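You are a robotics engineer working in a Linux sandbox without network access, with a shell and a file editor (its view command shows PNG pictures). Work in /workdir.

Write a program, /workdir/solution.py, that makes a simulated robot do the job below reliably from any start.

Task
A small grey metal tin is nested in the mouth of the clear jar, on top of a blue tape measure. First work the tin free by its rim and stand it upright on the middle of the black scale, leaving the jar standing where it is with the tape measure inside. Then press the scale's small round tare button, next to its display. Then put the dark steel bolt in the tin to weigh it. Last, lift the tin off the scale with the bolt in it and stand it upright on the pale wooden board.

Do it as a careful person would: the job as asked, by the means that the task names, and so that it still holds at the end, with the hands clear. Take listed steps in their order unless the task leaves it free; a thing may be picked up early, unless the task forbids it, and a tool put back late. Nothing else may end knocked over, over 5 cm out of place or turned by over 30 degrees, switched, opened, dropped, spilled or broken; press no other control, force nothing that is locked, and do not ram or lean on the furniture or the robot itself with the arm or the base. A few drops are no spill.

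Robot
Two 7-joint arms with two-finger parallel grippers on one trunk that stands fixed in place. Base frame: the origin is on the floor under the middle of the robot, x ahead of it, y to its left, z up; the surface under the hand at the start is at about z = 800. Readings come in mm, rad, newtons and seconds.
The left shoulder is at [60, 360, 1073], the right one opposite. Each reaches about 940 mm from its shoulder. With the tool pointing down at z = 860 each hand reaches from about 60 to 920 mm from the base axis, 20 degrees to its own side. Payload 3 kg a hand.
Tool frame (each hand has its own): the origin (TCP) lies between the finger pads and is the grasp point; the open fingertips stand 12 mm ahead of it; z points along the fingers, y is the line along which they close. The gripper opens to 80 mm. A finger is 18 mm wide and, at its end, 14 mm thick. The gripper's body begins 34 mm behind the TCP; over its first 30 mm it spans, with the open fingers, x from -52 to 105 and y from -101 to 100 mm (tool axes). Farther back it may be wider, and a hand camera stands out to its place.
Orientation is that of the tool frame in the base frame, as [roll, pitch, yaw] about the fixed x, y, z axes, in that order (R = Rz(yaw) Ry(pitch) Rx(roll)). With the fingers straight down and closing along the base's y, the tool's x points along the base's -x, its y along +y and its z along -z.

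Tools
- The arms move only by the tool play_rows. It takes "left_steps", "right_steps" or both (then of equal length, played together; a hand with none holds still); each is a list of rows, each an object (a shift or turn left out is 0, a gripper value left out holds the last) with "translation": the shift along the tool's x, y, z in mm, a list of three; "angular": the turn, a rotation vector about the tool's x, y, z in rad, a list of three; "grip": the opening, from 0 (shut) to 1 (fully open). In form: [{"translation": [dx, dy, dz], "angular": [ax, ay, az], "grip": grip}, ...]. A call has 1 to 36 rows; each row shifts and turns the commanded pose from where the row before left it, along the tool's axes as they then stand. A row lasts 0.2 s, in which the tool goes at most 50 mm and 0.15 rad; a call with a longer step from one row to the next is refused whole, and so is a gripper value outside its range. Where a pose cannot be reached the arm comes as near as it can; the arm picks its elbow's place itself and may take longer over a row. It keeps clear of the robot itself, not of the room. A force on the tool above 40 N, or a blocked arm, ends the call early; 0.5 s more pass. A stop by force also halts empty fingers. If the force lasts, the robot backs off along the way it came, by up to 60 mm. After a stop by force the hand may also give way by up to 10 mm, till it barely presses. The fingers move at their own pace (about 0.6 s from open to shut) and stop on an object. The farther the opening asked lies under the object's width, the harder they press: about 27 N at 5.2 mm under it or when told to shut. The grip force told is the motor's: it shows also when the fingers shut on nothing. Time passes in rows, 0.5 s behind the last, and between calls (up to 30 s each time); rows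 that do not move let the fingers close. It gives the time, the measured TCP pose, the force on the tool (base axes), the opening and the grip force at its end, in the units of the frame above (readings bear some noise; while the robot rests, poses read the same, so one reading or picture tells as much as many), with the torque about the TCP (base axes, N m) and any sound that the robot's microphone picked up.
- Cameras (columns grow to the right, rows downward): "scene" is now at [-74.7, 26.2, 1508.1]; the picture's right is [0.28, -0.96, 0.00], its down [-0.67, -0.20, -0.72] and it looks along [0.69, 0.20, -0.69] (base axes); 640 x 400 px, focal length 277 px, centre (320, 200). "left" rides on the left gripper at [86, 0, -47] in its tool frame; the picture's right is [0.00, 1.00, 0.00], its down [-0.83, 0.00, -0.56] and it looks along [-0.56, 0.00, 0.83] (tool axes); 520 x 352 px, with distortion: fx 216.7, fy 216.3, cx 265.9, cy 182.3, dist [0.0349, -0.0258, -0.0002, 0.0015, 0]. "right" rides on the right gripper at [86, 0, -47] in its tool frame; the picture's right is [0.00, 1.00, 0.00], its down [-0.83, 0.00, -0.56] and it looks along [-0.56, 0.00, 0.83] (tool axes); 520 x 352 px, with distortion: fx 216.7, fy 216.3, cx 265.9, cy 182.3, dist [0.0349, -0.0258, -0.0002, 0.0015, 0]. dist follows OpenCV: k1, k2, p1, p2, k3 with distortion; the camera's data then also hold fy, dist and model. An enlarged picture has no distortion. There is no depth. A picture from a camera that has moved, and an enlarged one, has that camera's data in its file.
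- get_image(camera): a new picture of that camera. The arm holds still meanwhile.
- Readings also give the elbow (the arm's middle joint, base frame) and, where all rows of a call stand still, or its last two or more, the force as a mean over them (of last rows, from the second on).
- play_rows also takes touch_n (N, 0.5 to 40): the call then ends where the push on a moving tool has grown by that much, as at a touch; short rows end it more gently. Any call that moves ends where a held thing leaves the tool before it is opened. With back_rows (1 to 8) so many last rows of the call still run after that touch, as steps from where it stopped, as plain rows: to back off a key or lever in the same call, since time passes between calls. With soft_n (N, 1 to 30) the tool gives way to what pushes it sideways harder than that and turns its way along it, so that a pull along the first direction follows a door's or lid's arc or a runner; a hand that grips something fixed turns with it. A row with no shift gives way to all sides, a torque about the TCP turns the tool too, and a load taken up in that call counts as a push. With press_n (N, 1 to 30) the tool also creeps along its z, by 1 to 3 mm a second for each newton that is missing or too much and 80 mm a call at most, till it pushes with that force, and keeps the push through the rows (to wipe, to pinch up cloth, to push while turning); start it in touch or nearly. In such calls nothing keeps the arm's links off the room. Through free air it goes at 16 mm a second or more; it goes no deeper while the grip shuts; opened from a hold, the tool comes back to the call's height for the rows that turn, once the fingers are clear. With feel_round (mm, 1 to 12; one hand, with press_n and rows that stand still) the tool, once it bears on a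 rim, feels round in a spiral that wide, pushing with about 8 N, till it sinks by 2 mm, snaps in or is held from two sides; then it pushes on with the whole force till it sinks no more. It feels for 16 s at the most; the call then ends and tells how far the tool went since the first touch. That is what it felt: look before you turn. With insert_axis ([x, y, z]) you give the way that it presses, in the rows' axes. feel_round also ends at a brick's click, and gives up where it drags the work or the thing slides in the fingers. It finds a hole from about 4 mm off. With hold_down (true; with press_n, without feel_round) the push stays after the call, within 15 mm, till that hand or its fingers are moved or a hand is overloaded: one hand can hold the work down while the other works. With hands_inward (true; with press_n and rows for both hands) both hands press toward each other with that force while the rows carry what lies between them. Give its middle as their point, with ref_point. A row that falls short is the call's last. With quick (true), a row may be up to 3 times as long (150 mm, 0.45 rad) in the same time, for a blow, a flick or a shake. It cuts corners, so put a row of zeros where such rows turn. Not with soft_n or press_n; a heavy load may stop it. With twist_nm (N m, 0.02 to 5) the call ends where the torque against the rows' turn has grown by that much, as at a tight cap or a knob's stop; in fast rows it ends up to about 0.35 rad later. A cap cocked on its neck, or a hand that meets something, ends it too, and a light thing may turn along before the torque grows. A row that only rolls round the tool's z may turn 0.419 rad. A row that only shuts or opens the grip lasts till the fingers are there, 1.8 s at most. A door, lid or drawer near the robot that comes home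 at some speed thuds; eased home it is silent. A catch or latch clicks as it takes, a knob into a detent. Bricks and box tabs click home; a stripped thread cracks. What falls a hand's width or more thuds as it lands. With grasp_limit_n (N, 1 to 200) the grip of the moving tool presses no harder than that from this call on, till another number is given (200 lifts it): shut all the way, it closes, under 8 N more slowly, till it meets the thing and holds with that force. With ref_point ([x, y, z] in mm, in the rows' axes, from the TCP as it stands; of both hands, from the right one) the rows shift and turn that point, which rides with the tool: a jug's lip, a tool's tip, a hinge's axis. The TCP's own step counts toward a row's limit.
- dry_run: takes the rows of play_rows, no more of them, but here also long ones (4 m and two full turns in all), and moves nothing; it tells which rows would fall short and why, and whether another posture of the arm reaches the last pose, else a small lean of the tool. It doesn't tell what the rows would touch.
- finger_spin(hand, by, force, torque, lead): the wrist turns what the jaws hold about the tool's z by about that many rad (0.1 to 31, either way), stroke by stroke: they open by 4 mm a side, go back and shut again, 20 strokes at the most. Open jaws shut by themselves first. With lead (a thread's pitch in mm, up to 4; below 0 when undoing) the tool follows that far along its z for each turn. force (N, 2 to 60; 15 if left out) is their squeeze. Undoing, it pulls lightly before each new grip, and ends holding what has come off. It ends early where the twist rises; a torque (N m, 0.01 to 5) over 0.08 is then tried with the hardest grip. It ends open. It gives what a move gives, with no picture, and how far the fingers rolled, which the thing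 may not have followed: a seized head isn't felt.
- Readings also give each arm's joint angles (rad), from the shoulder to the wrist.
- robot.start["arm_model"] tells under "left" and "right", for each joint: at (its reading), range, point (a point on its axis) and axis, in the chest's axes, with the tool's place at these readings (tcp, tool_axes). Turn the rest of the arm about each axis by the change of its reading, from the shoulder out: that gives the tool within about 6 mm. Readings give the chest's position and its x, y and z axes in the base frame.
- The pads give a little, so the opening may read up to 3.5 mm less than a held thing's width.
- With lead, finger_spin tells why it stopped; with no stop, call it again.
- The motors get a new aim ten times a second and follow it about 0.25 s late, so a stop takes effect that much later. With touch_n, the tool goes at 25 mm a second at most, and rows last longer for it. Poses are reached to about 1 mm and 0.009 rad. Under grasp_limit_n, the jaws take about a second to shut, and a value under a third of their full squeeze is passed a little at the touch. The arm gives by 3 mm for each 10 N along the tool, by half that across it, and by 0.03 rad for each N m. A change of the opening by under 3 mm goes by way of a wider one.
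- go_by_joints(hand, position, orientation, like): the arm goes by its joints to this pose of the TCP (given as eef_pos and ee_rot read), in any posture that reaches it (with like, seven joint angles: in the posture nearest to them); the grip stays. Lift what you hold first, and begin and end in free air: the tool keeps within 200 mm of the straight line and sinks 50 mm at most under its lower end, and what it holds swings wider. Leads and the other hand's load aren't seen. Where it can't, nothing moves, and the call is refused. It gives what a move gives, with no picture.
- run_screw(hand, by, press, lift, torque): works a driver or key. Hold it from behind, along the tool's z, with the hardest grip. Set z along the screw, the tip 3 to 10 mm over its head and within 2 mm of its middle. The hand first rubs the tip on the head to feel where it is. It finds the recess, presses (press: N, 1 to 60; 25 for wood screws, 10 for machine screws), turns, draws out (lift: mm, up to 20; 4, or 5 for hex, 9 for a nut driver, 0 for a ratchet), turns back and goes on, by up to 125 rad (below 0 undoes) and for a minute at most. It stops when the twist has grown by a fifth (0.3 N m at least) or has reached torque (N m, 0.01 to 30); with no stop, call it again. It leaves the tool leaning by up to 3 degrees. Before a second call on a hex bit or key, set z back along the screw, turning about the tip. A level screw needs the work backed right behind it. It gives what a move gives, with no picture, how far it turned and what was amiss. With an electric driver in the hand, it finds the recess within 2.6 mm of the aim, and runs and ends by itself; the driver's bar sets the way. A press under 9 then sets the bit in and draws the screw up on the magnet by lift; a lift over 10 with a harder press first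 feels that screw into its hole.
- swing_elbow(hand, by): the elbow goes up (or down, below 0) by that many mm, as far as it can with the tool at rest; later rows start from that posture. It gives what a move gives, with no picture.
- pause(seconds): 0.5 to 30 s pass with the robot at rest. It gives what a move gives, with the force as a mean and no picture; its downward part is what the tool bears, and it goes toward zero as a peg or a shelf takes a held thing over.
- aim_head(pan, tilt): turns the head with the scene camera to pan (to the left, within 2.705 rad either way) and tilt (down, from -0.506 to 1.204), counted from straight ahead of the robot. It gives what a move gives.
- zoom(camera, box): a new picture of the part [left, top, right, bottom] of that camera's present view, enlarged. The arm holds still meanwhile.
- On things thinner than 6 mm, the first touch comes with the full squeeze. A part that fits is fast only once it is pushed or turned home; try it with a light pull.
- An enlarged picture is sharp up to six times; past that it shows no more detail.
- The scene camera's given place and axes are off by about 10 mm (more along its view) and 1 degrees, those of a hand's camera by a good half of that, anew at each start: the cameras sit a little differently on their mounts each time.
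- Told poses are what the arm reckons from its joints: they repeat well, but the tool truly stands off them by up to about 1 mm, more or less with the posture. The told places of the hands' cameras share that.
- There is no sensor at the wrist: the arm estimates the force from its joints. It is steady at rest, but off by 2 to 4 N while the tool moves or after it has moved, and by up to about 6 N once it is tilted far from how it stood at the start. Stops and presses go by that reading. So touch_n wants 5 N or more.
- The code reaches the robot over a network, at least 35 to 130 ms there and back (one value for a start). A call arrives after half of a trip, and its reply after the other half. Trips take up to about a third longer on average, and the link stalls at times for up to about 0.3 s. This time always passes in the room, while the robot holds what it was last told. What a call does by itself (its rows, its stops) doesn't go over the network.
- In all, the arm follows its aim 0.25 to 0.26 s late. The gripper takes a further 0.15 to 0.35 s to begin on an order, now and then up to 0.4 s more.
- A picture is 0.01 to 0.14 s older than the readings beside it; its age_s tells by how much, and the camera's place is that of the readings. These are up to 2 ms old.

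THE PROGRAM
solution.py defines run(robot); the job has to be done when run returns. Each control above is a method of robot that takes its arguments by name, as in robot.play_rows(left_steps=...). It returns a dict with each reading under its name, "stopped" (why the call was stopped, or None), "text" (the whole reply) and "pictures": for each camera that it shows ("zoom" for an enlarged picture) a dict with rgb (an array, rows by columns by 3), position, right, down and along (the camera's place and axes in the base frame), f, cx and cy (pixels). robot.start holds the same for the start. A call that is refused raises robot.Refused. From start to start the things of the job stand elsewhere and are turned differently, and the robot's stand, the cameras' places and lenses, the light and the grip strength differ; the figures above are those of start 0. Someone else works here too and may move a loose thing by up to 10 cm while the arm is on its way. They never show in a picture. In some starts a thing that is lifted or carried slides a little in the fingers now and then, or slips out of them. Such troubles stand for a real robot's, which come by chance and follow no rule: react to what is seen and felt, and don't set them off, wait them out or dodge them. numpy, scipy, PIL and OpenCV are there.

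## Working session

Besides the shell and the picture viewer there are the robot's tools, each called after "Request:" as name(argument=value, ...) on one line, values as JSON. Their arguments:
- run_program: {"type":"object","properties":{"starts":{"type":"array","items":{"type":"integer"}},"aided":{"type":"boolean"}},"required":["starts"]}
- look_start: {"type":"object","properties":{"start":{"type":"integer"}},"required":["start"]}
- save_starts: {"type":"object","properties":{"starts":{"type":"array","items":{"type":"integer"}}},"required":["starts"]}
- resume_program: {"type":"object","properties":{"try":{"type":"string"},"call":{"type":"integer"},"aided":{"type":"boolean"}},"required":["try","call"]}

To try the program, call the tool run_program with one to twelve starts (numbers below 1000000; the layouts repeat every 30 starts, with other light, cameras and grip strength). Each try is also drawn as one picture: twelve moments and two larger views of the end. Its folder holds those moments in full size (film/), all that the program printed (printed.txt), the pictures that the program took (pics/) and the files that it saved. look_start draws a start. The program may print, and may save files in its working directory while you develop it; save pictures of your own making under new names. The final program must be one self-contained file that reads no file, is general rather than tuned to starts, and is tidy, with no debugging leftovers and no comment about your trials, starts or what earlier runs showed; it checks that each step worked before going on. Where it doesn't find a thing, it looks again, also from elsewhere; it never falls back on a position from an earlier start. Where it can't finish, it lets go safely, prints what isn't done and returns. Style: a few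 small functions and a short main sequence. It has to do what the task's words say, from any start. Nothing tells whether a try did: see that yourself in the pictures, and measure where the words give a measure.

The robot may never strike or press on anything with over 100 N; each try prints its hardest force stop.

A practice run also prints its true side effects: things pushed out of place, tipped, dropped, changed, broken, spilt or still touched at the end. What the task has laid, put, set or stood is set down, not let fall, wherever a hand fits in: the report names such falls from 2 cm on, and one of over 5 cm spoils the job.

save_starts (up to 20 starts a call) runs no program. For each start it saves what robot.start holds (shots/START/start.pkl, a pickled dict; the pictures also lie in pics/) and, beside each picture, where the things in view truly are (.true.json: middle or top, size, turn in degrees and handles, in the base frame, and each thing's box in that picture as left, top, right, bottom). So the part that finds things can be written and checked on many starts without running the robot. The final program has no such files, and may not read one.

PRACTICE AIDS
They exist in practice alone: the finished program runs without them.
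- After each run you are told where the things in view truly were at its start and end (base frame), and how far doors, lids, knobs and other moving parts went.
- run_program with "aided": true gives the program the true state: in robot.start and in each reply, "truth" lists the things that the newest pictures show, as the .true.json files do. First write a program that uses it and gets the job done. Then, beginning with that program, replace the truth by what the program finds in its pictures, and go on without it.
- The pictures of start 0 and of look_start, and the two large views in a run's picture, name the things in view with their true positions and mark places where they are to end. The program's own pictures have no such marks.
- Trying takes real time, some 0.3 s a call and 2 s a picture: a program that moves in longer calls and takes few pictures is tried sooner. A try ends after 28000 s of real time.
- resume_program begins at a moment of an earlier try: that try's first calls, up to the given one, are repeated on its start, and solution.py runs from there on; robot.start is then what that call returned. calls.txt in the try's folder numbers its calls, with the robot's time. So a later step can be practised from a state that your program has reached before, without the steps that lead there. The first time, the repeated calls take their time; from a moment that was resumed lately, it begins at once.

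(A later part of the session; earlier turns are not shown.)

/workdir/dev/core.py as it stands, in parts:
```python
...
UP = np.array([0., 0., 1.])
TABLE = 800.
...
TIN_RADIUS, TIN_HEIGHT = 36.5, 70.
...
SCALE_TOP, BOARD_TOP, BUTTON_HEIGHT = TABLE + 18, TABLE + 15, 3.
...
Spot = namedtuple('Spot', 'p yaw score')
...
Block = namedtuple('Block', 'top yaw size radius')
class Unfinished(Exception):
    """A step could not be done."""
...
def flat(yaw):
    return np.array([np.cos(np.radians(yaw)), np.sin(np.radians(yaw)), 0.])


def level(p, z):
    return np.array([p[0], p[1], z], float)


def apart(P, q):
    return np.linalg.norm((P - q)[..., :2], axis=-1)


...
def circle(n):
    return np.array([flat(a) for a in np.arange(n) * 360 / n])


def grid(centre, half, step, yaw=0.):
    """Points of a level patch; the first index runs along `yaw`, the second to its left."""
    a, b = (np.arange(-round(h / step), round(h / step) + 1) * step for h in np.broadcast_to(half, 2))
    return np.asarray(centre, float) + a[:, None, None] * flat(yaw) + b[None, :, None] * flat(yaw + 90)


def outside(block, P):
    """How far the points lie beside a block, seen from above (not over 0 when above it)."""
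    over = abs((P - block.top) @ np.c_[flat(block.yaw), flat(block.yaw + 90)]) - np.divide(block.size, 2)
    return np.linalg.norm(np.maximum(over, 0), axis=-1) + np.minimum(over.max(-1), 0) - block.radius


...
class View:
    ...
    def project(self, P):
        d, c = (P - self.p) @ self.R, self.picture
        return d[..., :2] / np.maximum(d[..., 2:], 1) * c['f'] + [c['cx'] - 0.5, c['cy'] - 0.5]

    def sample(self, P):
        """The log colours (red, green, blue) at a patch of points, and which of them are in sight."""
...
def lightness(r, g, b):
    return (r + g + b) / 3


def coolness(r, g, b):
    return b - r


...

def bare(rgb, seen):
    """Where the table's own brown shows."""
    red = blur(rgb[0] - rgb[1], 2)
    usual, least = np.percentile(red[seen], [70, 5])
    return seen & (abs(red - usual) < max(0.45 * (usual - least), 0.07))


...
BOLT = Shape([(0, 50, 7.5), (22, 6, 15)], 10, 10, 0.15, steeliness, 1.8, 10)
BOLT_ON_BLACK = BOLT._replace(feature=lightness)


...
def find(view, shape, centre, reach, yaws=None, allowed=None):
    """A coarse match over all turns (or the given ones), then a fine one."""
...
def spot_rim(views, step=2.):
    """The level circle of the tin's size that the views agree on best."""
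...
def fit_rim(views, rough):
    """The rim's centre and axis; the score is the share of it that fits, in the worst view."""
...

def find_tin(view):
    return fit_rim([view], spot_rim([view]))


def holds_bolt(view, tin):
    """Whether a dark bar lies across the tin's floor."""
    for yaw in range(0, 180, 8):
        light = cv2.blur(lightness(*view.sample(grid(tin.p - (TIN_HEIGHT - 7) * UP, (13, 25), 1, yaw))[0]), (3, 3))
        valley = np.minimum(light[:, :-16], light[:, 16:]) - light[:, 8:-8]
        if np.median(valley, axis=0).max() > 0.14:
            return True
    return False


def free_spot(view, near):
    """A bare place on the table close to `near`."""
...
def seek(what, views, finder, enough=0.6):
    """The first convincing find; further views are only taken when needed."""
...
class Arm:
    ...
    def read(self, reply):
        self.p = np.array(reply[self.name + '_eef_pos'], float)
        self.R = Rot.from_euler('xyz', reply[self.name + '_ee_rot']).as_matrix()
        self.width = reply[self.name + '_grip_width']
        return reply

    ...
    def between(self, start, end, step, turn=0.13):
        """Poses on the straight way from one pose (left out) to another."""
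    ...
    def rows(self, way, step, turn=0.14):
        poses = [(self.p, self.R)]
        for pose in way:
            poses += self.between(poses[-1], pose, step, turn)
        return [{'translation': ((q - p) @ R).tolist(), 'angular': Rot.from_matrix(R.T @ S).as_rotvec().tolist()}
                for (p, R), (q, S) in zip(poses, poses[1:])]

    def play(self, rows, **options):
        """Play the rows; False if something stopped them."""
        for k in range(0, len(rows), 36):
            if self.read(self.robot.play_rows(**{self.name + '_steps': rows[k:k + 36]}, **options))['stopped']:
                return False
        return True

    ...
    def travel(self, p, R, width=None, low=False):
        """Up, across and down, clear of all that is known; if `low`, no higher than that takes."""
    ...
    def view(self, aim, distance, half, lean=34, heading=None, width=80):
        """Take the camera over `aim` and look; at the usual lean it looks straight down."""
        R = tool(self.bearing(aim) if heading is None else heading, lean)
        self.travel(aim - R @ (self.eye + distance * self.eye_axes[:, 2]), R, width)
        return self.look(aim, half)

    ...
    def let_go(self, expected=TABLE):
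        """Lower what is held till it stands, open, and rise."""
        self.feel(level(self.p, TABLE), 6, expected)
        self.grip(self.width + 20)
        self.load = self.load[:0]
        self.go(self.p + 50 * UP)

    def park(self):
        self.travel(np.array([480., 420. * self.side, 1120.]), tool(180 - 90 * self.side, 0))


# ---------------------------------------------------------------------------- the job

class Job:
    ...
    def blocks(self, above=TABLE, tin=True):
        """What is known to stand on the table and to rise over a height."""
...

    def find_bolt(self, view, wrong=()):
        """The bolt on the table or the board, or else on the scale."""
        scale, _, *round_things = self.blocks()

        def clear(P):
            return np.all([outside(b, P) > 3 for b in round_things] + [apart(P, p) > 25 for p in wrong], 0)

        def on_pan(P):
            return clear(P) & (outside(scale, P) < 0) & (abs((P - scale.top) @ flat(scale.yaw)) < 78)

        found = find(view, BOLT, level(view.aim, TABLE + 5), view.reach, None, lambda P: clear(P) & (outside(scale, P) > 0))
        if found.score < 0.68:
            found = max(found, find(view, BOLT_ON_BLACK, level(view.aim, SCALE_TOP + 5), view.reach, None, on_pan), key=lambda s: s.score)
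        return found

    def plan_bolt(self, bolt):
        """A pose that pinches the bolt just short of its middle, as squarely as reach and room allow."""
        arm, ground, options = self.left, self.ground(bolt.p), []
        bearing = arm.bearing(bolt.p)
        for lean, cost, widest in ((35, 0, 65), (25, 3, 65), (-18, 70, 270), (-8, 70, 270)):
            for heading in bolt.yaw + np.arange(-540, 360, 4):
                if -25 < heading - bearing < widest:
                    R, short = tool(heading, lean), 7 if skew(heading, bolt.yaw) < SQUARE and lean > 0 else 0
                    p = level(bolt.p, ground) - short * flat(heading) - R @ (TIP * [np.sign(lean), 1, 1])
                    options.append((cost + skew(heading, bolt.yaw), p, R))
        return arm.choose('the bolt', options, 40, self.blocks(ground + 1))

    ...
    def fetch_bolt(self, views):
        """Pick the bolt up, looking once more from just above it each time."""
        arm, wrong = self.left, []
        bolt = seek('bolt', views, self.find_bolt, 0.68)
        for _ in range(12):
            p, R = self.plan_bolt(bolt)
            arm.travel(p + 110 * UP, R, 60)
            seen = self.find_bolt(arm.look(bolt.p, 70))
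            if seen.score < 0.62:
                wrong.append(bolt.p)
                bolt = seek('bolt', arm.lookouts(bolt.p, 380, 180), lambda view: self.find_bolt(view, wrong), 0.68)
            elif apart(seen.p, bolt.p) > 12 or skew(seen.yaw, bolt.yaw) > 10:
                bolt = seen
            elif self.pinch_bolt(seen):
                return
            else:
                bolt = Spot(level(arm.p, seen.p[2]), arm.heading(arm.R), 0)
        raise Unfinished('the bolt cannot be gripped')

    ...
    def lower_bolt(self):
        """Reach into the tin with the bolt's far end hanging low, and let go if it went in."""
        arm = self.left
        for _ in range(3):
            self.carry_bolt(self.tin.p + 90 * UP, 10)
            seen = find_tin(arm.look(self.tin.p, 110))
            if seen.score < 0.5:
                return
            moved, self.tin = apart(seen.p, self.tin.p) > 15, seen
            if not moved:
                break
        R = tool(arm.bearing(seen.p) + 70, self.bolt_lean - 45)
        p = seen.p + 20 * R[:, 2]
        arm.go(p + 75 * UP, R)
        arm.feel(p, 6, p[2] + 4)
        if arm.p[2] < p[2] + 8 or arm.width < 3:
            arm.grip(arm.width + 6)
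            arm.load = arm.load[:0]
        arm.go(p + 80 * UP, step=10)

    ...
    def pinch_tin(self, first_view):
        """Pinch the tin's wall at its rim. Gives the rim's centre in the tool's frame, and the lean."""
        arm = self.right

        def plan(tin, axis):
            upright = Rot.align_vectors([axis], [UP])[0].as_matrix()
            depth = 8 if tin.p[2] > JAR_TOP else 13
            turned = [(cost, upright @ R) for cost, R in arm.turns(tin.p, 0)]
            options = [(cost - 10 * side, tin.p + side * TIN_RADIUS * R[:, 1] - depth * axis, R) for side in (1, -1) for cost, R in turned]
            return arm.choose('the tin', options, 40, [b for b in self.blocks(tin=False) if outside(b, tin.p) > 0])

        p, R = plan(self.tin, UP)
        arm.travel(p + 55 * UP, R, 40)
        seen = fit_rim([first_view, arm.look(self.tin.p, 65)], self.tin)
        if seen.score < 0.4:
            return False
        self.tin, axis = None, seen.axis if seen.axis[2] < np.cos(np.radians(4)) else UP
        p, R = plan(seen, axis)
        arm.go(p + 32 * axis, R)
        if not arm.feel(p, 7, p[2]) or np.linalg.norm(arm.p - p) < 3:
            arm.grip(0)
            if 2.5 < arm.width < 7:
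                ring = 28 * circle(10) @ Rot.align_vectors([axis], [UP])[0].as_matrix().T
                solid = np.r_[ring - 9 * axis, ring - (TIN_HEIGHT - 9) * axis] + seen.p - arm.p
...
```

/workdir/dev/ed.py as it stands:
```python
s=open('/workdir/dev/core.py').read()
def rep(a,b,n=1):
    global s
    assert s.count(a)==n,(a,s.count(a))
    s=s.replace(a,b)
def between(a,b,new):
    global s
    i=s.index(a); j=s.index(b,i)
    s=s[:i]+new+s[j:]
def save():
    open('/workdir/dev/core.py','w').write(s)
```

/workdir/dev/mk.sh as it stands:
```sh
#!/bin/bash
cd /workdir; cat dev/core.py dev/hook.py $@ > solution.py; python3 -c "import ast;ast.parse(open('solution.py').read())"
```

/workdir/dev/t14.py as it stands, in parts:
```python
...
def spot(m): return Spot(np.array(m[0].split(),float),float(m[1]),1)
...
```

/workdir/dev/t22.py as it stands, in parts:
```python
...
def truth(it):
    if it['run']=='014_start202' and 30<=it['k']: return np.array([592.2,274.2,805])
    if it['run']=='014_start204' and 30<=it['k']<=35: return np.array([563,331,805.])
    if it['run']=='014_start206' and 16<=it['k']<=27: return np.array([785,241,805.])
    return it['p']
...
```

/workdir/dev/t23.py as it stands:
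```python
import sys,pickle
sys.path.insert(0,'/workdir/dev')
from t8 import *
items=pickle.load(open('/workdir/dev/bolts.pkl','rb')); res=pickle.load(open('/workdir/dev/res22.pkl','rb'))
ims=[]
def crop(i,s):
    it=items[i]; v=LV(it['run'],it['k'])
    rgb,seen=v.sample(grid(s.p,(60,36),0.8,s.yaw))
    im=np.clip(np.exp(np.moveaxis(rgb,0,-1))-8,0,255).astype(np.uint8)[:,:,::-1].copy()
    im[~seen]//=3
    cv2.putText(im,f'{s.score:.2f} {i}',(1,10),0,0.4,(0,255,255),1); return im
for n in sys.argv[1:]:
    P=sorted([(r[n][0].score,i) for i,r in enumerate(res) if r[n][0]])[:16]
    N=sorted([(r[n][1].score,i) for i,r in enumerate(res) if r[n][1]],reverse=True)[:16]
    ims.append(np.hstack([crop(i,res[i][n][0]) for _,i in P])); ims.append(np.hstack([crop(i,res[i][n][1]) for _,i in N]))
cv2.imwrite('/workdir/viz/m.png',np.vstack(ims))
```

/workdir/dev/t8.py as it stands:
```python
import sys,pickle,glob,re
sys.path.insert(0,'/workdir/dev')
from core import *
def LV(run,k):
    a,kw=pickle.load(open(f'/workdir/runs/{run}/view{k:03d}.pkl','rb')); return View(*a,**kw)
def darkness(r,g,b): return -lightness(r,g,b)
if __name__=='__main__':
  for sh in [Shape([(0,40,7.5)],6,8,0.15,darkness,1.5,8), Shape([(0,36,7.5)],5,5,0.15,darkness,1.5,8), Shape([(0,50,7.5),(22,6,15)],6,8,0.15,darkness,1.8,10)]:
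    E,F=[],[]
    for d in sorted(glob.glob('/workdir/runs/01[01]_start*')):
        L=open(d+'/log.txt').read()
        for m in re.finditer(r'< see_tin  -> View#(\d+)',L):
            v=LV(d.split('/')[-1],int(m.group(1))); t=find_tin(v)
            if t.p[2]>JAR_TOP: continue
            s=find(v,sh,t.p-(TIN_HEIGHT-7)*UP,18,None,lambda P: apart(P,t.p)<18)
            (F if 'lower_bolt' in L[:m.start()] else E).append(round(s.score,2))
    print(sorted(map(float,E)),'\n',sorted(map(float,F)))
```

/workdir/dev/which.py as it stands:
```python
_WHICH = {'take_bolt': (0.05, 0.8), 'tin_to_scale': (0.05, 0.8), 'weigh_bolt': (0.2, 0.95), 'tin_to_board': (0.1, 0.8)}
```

View /workdir/viz/m.png

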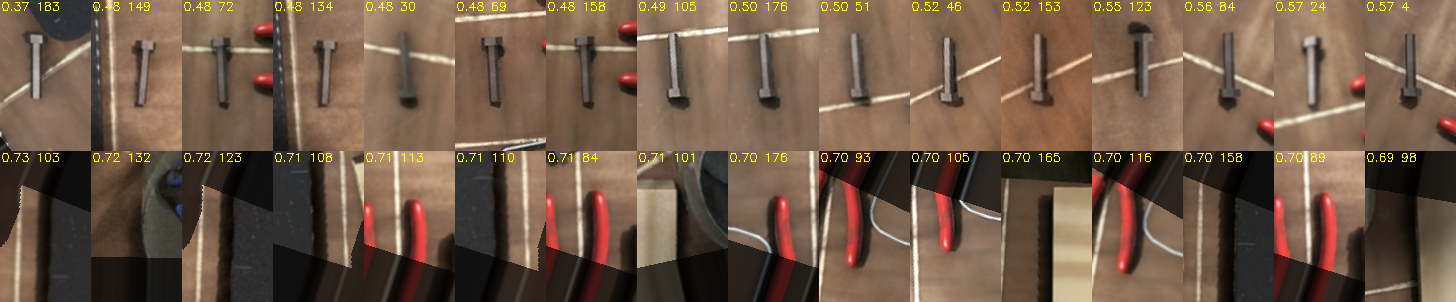

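```bash
cd /workdir; cat > dev/t25.py <<'EOF'
import sys,pickle,glob,re
sys.path.insert(0,'/workdir/dev')
from t8 import *
from t22 import truth, items
from multiprocessing import Pool
cv2.setNumThreads(1)
def shaded(view,P,thr=0.25):
    """Where something dark and narrow lies close by."""
    def disc(mm):
        return cv2.getStructuringElement(cv2.MORPH_ELLIPSE,(int(mm/apart(P[0,0],P[0,1]))|1,)*2)
    light=lightness(*view.sample(P)[0])
    dark=cv2.morphologyEx(cv2.morphologyEx(light,cv2.MORPH_OPEN,disc(12)),cv2.MORPH_BLACKHAT,disc(28))
    return cv2.dilate(dark,disc(16))>thr
def f_a(r,g,b): return b-r-0.2*g
VAR={'base':BOLT,'a':BOLT._replace(feature=f_a)}
def one(it):
    v=LV(it['run'],it['k']); t=truth(it)
    sc=Block(it['scale'].p,it['scale'].yaw,(220,170),0); jar=Block(it['jar'],0,(0,0),54)
    def allowed(P): return (outside(sc,P)>5)&(outside(jar,P)>3)&shaded(v,P)
    out={}
    uv=v.project(t); h,w=v.free.shape
    vis=20<uv[0]<w-20 and 20<uv[1]<h-20 and v.free[int(uv[1]),int(uv[0])] and abs(t-v.aim)[:2].max()<v.reach
    for n,sh in VAR.items():
        pos=find(v,sh,t,10,None,allowed) if vis else None
        neg=find(v,sh,level(v.aim,805),v.reach,None,lambda P: allowed(P)&(apart(P,t)>45)) if (v.reach>100 and it['k']%2==0 or it['s']<0.7) else None
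        out[n]=(pos,neg,t)
    return out
if __name__=='__main__':
    with Pool(2) as pool: res=pool.map(one,items)
    pickle.dump(res,open('/workdir/dev/res22.pkl','wb'))
    for n in VAR:
        P=sorted((round(float(r[n][0].score),2),i) for i,r in enumerate(res) if r[n][0])
        N=sorted(((round(float(r[n][1].score),2),i) for i,r in enumerate(res) if r[n][1]),reverse=True)
        print(n,len(P),len(N),'\n pos',P[:14],'med',P[len(P)//2][0],'\n neg',N[:14])
EOF
time python3 dev/t25.py; python3 dev/t23.py base a
```

```text
base 173 68 
 pos [(0.17, 166), (0.41, 164), (0.44, 129), (0.51, 133), (0.53, 148), (0.57, 163), (0.59, 185), (0.64, 168), (0.65, 193), (0.66, 179), (0.66, 182), (0.67, 180), (0.68, 167), (0.68, 183)] med 0.8 
 neg [(0.69, 116), (0.65, 108), (0.62, 123), (0.62, 98), (0.61, 137), (0.61, 136), (0.61, 101), (0.6, 185), (0.6, 176), (0.6, 152), (0.6, 151), (0.6, 134), (0.6, 93), (0.59, 146)]
a 173 68 
 pos [(0.61, 166), (0.63, 183), (0.65, 52), (0.65, 79), (0.65, 114), (0.67, 47), (0.67, 105), (0.67, 129), (0.68, 14), (0.68, 49), (0.68, 51), (0.68, 96), (0.68, 102), (0.68, 155)] med 0.75 
 neg [(0.71, 116), (0.67, 108), (0.66, 185), (0.66, 184), (0.66, 165), (0.65, 176), (0.65, 113), (0.65, 93), (0.64, 98), (0.64, 87), (0.63, 134), (0.63, 101), (0.63, 95), (0.62, 123)]
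real	1m7.988s
user	2m1.273s
sys	0m1.077s
```

View /workdir/viz/m.png

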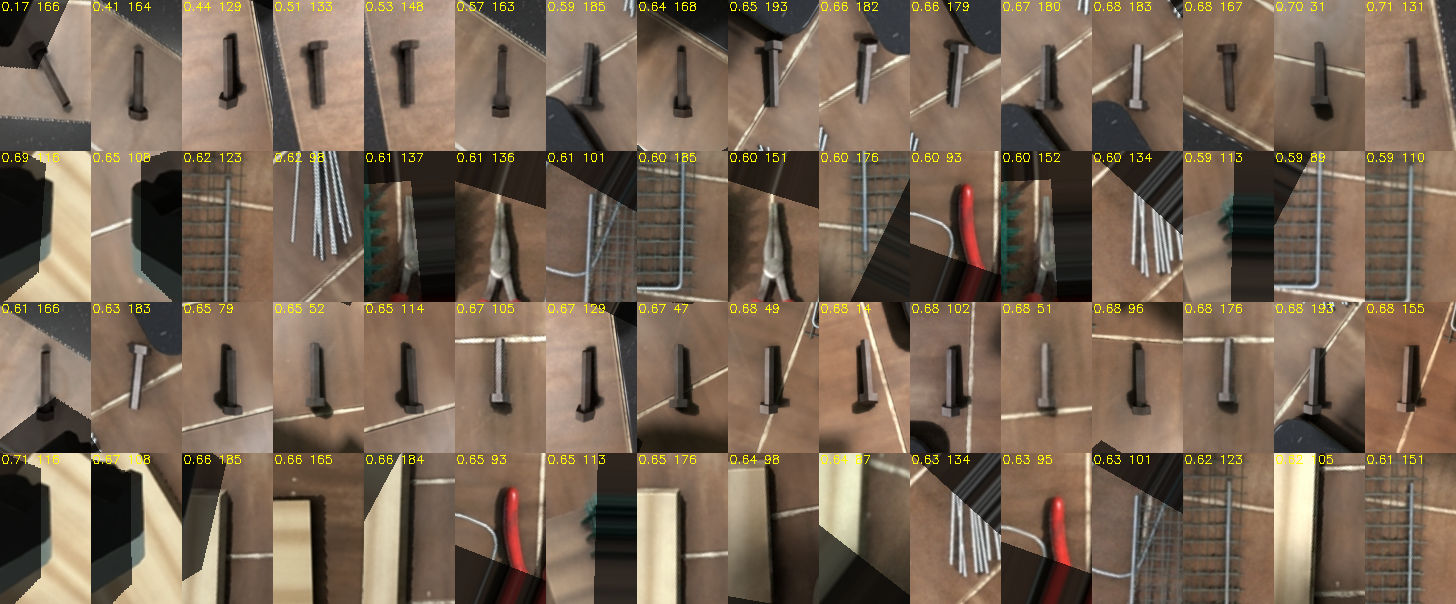

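```bash
cd /workdir; cat > dev/t26.py <<'EOF'
import glob,re,numpy as np
one,two=[],[]
for d in sorted(glob.glob('/workdir/runs/01[0-9]_start*')):
    L=open(d+'/log.txt').read().split('\n'); ctx=''
    for l in L:
        m=re.search(r'> (see_tin|lower_bolt|pinch_tin)',l)
        if m: ctx=m.group(1)
        m=re.search(r'= fit_rim \((View#\d+)(, View#\d+)?\) .*-> Rim\(\[([^\]]*)\], tilt ([\d.]+)@[-\d]+, ([\d.]+)\)',l)
        if m:
            (two if m.group(2) else one).append((float(m.group(5)),d.split('/')[-1],m.group(1),ctx,[round(float(x)) for x in m.group(3).split()],float(m.group(4))))
print(len(one),len(two))
for x in sorted(one)[:42]: print(x)
print()
for x in sorted(two)[:12]: print(x)
good=[x for x in one if x[0]>0.85]
print('tilt jar',np.percentile([x[5] for x in good if x[4][2]>920],[0,50,95,100]),'other',np.percentile([x[5] for x in good if x[4][2]<920],[0,50,95,100]))
print(sorted(set(x[4][2] for x in good)))
EOF
python3 dev/t26.py
```

```text
303 96
(0.0, '014_start203', 'View#24', 'see_tin', [902, -28, 1179], 0.0)
(0.0, '014_start203', 'View#40', 'see_tin', [938, -374, 1185], 0.0)
(0.23, '014_start203', 'View#44', 'see_tin', [840, 138, 949], 26.8)
(0.26, '014_start203', 'View#41', 'see_tin', [587, 202, 934], 21.8)
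(0.28, '014_start203', 'View#25', 'see_tin', [600, 184, 990], 30.0)
(0.28, '014_start203', 'View#28', 'see_tin', [834, 137, 960], 18.2)
(0.32, '014_start203', 'View#27', 'see_tin', [706, -302, 943], 13.8)
(0.33, '014_start203', 'View#26', 'see_tin', [704, -211, 952], 23.0)
(0.33, '014_start203', 'View#29', 'see_tin', [822, -170, 893], 21.3)
(0.33, '014_start203', 'View#42', 'see_tin', [707, -217, 926], 9.1)
(0.34, '014_start203', 'View#43', 'see_tin', [703, -307, 960], 19.1)
(0.39, '014_start203', 'View#23', 'see_tin', [740, -128, 897], 17.6)
(0.43, '014_start203', 'View#45', 'see_tin', [820, -169, 896], 9.3)
(0.58, '014_start203', 'View#39', 'see_tin', [879, -393, 870], 6.5)
(0.63, '014_start203', 'View#46', 'see_tin', [896, -378, 905], 31.3)
(0.66, '014_start203', 'View#30', 'see_tin', [895, -376, 904], 31.7)
(0.68, '014_start205', 'View#7', 'see_tin', [758, -123, 940], 4.7)
(0.72, '014_start203', 'View#49', 'see_tin', [879, -391, 877], 12.5)
(0.78, '013_start135', 'View#6', 'see_tin', [758, -119, 939], 20.6)
(0.78, '014_start203', 'View#33', 'see_tin', [878, -389, 874], 7.4)
(0.79, '013_start132', 'View#8', 'see_tin', [759, -72, 943], 2.3)
(0.79, '014_start203', 'View#36', 'see_tin', [900, -375, 918], 14.0)
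(0.85, '014_start202', 'View#7', 'see_tin', [758, -122, 939], 5.4)
(0.86, '013_start124', 'View#23', 'lower_bolt', [673, 157, 887], 0.3)
(0.86, '014_start203', 'View#7', 'see_tin', [809, -168, 941], 3.9)
(0.88, '011_start20', 'View#21', 'lower_bolt', [622, 111, 889], 0.5)
(0.88, '012_start123', 'View#6', 'see_tin', [809, -122, 940], 5.9)
(0.88, '012_start124', 'View#22', 'lower_bolt', [678, 158, 886], 0.3)
(0.88, '013_start175', 'View#6', 'see_tin', [756, -121, 942], 5.2)
(0.88, '014_start204', 'View#37', 'lower_bolt', [618, 213, 888], 0.0)
(0.89, '011_start16', 'View#6', 'see_tin', [760, -119, 942], 10.0)
(0.89, '013_start146', 'View#6', 'see_tin', [809, -122, 942], 8.7)
(0.89, '013_start175', 'View#29', 'see_tin', [535, -114, 887], 7.4)
(0.89, '014_start206', 'View#53', 'see_tin', [622, -37, 884], 2.4)
(0.9, '012_start149', 'View#6', 'see_tin', [810, -122, 941], 8.8)
(0.9, '013_start128', 'View#28', 'see_tin', [624, -256, 888], 6.5)
(0.9, '014_start201', 'View#39', 'see_tin', [660, 32, 876], 12.8)
(0.91, '011_start14', 'View#6', 'see_tin', [759, -122, 942], 12.0)
(0.91, '013_start122', 'View#21', 'lower_bolt', [622, 209, 890], 0.5)
(0.91, '014_start205', 'View#42', 'see_tin', [536, -119, 885], 3.0)
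(0.92, '011_start13', 'View#21', 'lower_bolt', [671, 160, 888], 0.2)
(0.92, '011_start18', 'View#21', 'lower_bolt', [675, 211, 889], 0.3)

(0.21, '014_start203', 'View#36', 'pinch_tin', [896, -378, 928], 24.5)
(0.3, '014_start203', 'View#30', 'pinch_tin', [894, -377, 906], 27.9)
(0.3, '014_start203', 'View#33', 'pinch_tin', [878, -390, 878], 12.4)
(0.34, '014_start203', 'View#49', 'pinch_tin', [879, -390, 872], 12.6)
(0.4, '014_start203', 'View#46', 'pinch_tin', [897, -380, 907], 15.0)
(0.67, '014_start205', 'View#22', 'pinch_tin', [653, 95, 888], 1.4)
(0.73, '014_start205', 'View#38', 'pinch_tin', [576, -47, 886], 2.3)
(0.78, '014_start204', 'View#44', 'pinch_tin', [590, 107, 888], 2.4)
(0.79, '012_start147', 'View#23', 'pinch_tin', [672, 157, 889], 0.9)
(0.79, '013_start132', 'View#26', 'pinch_tin', [621, 210, 891], 0.8)
(0.79, '014_start206', 'View#53', 'pinch_tin', [622, -37, 886], 1.5)
(0.8, '013_start146', 'View#29', 'pinch_tin', [615, -111, 888], 0.7)
tilt jar [ 2.3  7.2 10.  12. ] other [ 0.    2.5   7.65 19.7 ]
[870, 876, 879, 884, 885, 886, 887, 888, 889, 890, 891, 892, 939, 940, 941, 942, 943, 944]
```

```bash
cd /workdir; cat > dev/t27.py <<'EOF'
import sys
sys.path.insert(0,'/workdir/dev')
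from t8 import *
ims=[]
for a in sys.argv[1:]:
    r,k=a.split(':'); v=LV(r,int(k)); s=spot_rim([v]); t=fit_rim([v],s)
    im=np.ascontiguousarray(v.picture['rgb'][:,:,::-1]).copy()
    fr=Rot.align_vectors([t.axis],[UP])[0].as_matrix()
    for q in v.project(t.p+TIN_RADIUS*circle(36)@fr.T): cv2.circle(im,tuple(int(x) for x in q),1,(0,0,255),-1)
    cv2.putText(im,f'{a} {s.score:.2f} {t.score:.2f} {np.round(t.p)}',(3,14),0,0.45,(0,255,255),1)
    ims.append(cv2.resize(im,(500,338)))
while len(ims)%3: ims.append(np.zeros_like(ims[0]))
cv2.imwrite('/workdir/viz/m.png',np.vstack([np.hstack(ims[i:i+3]) for i in range(0,len(ims),3)]))
EOF
python3 dev/t27.py 014_start205:7 013_start135:6 013_start132:8 014_start203:33 014_start203:36 014_start203:23
```

```text
(no output)
```

View /workdir/viz/m.png

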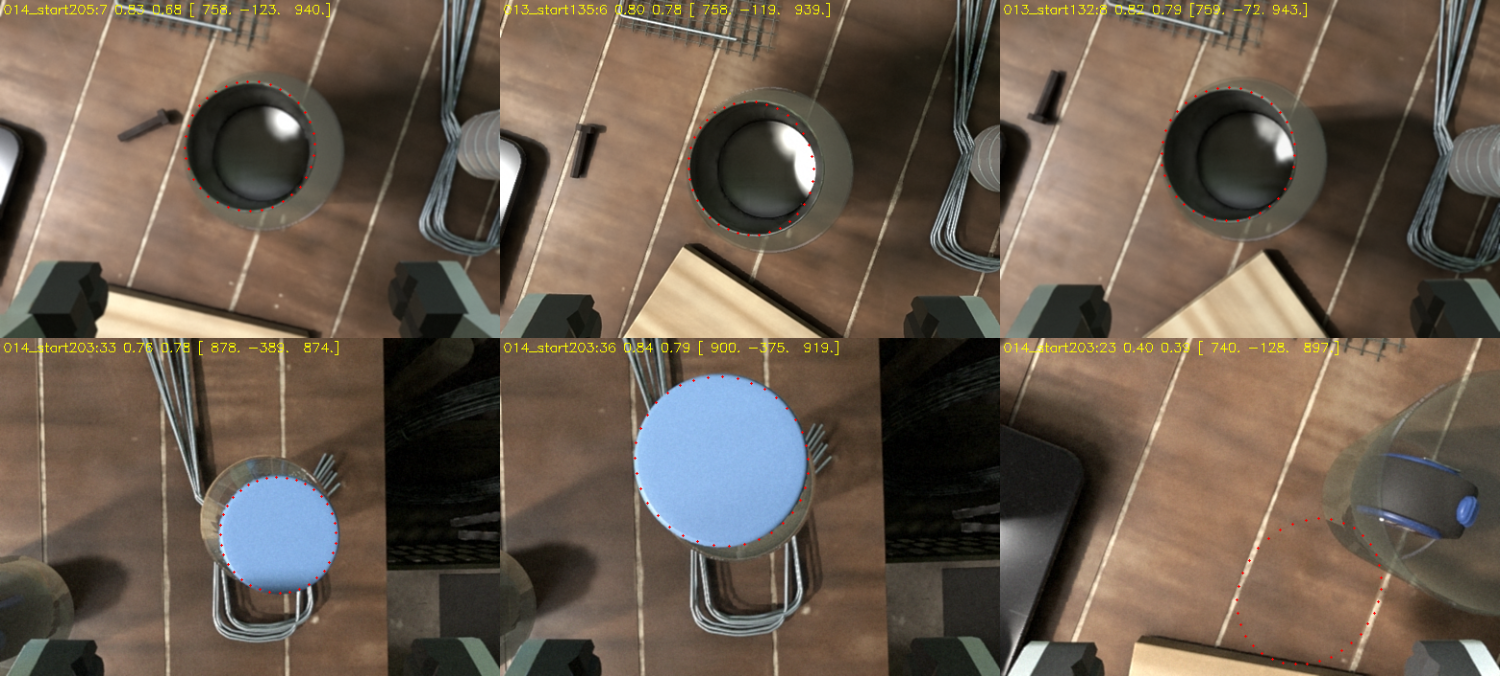

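```bash
cd /workdir; cat > dev/t28.py <<'EOF'
import sys,glob,re
sys.path.insert(0,'/workdir/dev')
from t8 import *
out=[]
for d in sorted(glob.glob('/workdir/runs/01[0-9]_start*')):
    for l in open(d+'/log.txt'):
        m=re.search(r'= fit_rim \(View#(\d+)\) .*-> Rim\(\[([^\]]*)\], tilt ([\d.]+)@[-\d]+, ([\d.]+)\)',l)
        if m and float(m.group(4))>0.5:
            v=LV(d.split('/')[-1],int(m.group(1))); p=np.array(m.group(2).split(),float)
            out.append((round(float(np.median(coolness(*v.sample(grid(p,20,2))[0]))),2),d.split('/')[-1],int(m.group(1))))
out.sort(); print(out[:6]); print(out[-14:])
EOF
python3 dev/t28.py; grep -ho "STOP .*" runs/01*/log.txt | sed -E 's/[0-9]+(\.[0-9]+)?/N/g' | sort | uniq -c | sort -rn | head; grep -rhi "left the\|leaves the\|slip" runs/00*/printed.txt runs/*/calls.txt 2>/dev/null | head -5; ls runs/014_start203
```

```text
[(-0.37, '012_start145', 27), (-0.35, '012_start145', 17), (-0.35, '012_start145', 23), (-0.34, '014_start206', 53), (-0.33, '012_start145', 6), (-0.3, '011_start18', 28)]
[(-0.02, '011_start13', 6), (-0.02, '011_start13', 21), (-0.01, '011_start13', 14), (-0.01, '013_start122', 22), (-0.01, '013_start132', 23), (-0.01, '014_start206', 46), (-0.0, '013_start146', 22), (0.03, '013_start122', 21), (0.45, '014_start203', 30), (0.45, '014_start203', 46), (0.46, '014_start203', 36), (0.49, '014_start203', 33), (0.49, '014_start203', 39), (0.49, '014_start203', 49)]
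    155 STOP row N (right hand): touch; the commanded pose now lies on the row's line, as far along as the tool got
     98 STOP row N (left hand): touch; the commanded pose now lies on the row's line, as far along as the tool got
      5 STOP row N (right hand): the force on the tool passed its limit at N N (the readings are from after the stop); the commanded pose is now the measured one
      3 STOP stopped in row N (right hand): the force on the tool changed by as much as was asked; the commanded pose now lies on the row's line, as far along as 
      2 STOP stopped in row N (left hand): the force on the tool changed by as much as was asked; the commanded pose now lies on the row's line, as far along as t
      1 STOP stopped in row N (right hand): the force on the tool changed by as much as was asked; the commanded pose now lies on the row's line, as far along as t
calls.txt
film
film.png
log.txt
pics
printed.txt
solution.py
view000.pkl
view001.pkl
view002.pkl
view003.pkl
view004.pkl
view005.pkl
view006.pkl
view007.pkl
view008.pkl
view009.pkl
view010.pkl
view011.pkl
view012.pkl
view013.pkl
view014.pkl
view015.pkl
view016.pkl
view017.pkl
view018.pkl
view019.pkl
view020.pkl
view021.pkl
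view022.pkl
view023.pkl
view024.pkl
view025.pkl
view026.pkl
view027.pkl
view028.pkl
view029.pkl
view030.pkl
view031.pkl
view032.pkl
view033.pkl
view034.pkl
view035.pkl
view036.pkl
view037.pkl
view038.pkl
view039.pkl
view040.pkl
view041.pkl
view042.pkl
view043.pkl
view044.pkl
view045.pkl
view046.pkl
view047.pkl
view048.pkl
view049.pkl
view050.pkl
```

```bash
cd /workdir/dev; cp core.py core_v2.py; cat > e1.py <<'EOF'
from ed import *
rep('''def bare(rgb, seen):''','''def duskiness(r, g, b):
    return b - r - 0.2 * g


def bare(rgb, seen):''')
rep('''BOLT_ON_BLACK = BOLT._replace(feature=lightness)
''','''BOLT_IN_GLARE, BOLT_ON_BLACK = BOLT._replace(feature=duskiness), BOLT._replace(feature=lightness)
''')
rep('''def find_tin(view):
    return fit_rim([view], spot_rim([view]))
''','''def find_tin(view):
    """The tin's rim; a circle that is blue inside is something else."""
    rim = fit_rim([view], spot_rim([view]))
    blue = np.median(coolness(*view.sample(grid(rim.p, 20, 2))[0])) > 0.18
    return rim._replace(score=0.) if blue else rim


def shaded(view, P):
    """Where something dark and narrow, as a bolt or its shadow, lies close by."""
    def disc(across):
        return cv2.getStructuringElement(cv2.MORPH_ELLIPSE, (int(across / apart(P[0, 0], P[0, 1])) | 1,) * 2)

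    light = cv2.morphologyEx(lightness(*view.sample(P)[0]), cv2.MORPH_OPEN, disc(12))
    return cv2.dilate(cv2.morphologyEx(light, cv2.MORPH_BLACKHAT, disc(28)), disc(16)) > 0.25
''')
between('''    def find_bolt(self, view, wrong=()):''','''    def plan_bolt(''','''    def find_bolt(self, view, wrong=()):
        """The bolt on the table or the board, or else on the scale."""
        scale, board, *round_things = self.blocks()

        def clear(P):
            return np.all([outside(b, P) > 3 for b in round_things] + [apart(P, p) > 25 for p in wrong], 0)

        def on_wood(P):
            return clear(P) & (outside(scale, P) > 8) & (abs(outside(board, P)) > 8) & shaded(view, P)

        def on_pan(P):
            return clear(P) & (outside(scale, P) < 0) & (abs((P - scale.top) @ flat(scale.yaw) - 8) < 68)

        best = Spot(view.aim, 0., 0.)
        for shape, z, allowed in ((BOLT, TABLE, on_wood), (BOLT_IN_GLARE, TABLE, on_wood), (BOLT_ON_BLACK, SCALE_TOP, on_pan)):
            if best.score < 0.68:
                best = max(best, find(view, shape, level(view.aim, z + 5), view.reach, None, allowed), key=lambda spot: spot.score)
        return best

''')
rep('''seek('bolt', views, self.find_bolt, 0.68)''','''seek('bolt', views, self.find_bolt, 0.66)''')
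rep('''self.find_bolt(view, wrong), 0.68)''','''self.find_bolt(view, wrong[:-1]), 0.66)''')
rep('''"""Pick the bolt up, looking once more from just above it each time."""''','''"""Pick the bolt up, looking once more from just above it. A place that fails that look twice is left out."""''')
rep('''        """Play the rows; False if something stopped them."""
        for k in range(0, len(rows), 36):
            if self.read(self.robot.play_rows(**{self.name + '_steps': rows[k:k + 36]}, **options))['stopped']:
                return False
''','''        """Play the rows; False if a touch or a slip stopped them."""
        for k in range(0, len(rows), 36):
            stopped = self.read(self.robot.play_rows(**{self.name + '_steps': rows[k:k + 36]}, **options))['stopped']
            if stopped and 'limit' in stopped:
                raise Unfinished(f'the {self.name} hand ran into something')
            if stopped:
                return False
''')
rep('''        if seen.score < 0.4:
            return False''','''        if seen.score < 0.5:
            return False''')
rep('''"""Pinch the tin's wall at its rim. Gives the rim's centre in the tool's frame, and the lean."""''','''"""Pinch the tin's wall at its rim and ease the tin up along its axis; False if it is not held."""''')
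save()
EOF
python3 e1.py; grep -n "STOP row.*limit" ../runs/014_start203/log.txt | head -2 | cut -c1-260; sed -n '/def withdraw/,$p' core.py
```

```text
148:  95  151.8       . r 8  [ 897.5 -411.  1017.7] R(h -1, lean 28) w 44.2 F [-2.  4.  7.] STOP row 8 (right hand): the force on the tool passed its limit at 42 N (the readings are from after the stop); the commanded pose is now the measured one
162: 102  162.1       . r 6  [ 879.  -422.2 1015.1] R(h -1, lean 28) w 80.0 F [-2.  2.  4.] STOP row 6 (right hand): the force on the tool passed its limit at 42 N (the readings are from after the stop); the commanded pose is now the measured one
    def withdraw(self):
        """Set down whatever is still held and take both hands clear."""
        for arm in (self.right, self.left):
            if len(arm.load):
                arm.let_go()
            if arm.p[0] > 500:
                arm.park()


def run(robot):
    job = Job(robot)
    steps = [('finding the things', job.survey),
             ('picking up the bolt', job.take_bolt),
             ('standing the tin on the scale', job.tin_to_scale),
             ('taring the scale', job.tare),
             ('weighing the bolt in the tin', job.weigh_bolt),
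             ('standing the tin on the board', job.tin_to_board)]
    try:
        while steps:
            steps[0][1]()
            steps.pop(0)
        print('Done.')
    except (Unfinished, robot.Refused) as why:
        print(f"Not done: {', '.join(name for name, _ in steps)} ({why}).")
    job.withdraw()
```

```bash
cd /workdir/dev; cat > e2.py <<'EOF'
import ed
from ed import *
i=ed.s.index('''
    def withdraw(self):''')
ed.s=ed.s[:i]+'''

def carry_out(robot, steps):
    """Do the steps in their order; where one fails, tell what is left undone."""
    for k, (_, step) in enumerate(steps):
        try:
            step()
        except (Unfinished, robot.Refused) as why:
            print(f"Not done: {', '.join(name for name, _ in steps[k:])} ({why}).")
            return False
    return True


def run(robot):
    job = Job(robot)
    done = carry_out(robot, [('finding the things', job.survey),
                             ('picking up the bolt', job.take_bolt),
                             ('standing the tin on the scale', job.tin_to_scale),
                             ('taring the scale', job.tare),
                             ('weighing the bolt in the tin', job.weigh_bolt),
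                             ('standing the tin on the board', job.tin_to_board)])
    for arm in (job.right, job.left):
        done &= carry_out(robot, [(f'taking the {arm.name} hand clear', arm.park)])
    if done:
        print('Done.')
'''
rep('''    def park(self):
        self.travel(''','''    def park(self):
        """Set down whatever is still held and take the hand clear."""
        if len(self.load):
            self.let_go()
        self.travel(''')
save()
EOF
python3 e2.py; cd ..; grep -n "park()" dev/core.py; dev/mk.sh dev/inject.py dev/which.py; python3 -m pyflakes dev/core.py 2>&1 | head
```

```text
577:        self.right.park()
720:                return arm.park()
826:                return arm.park()
python3.13: No module named pyflakes
```

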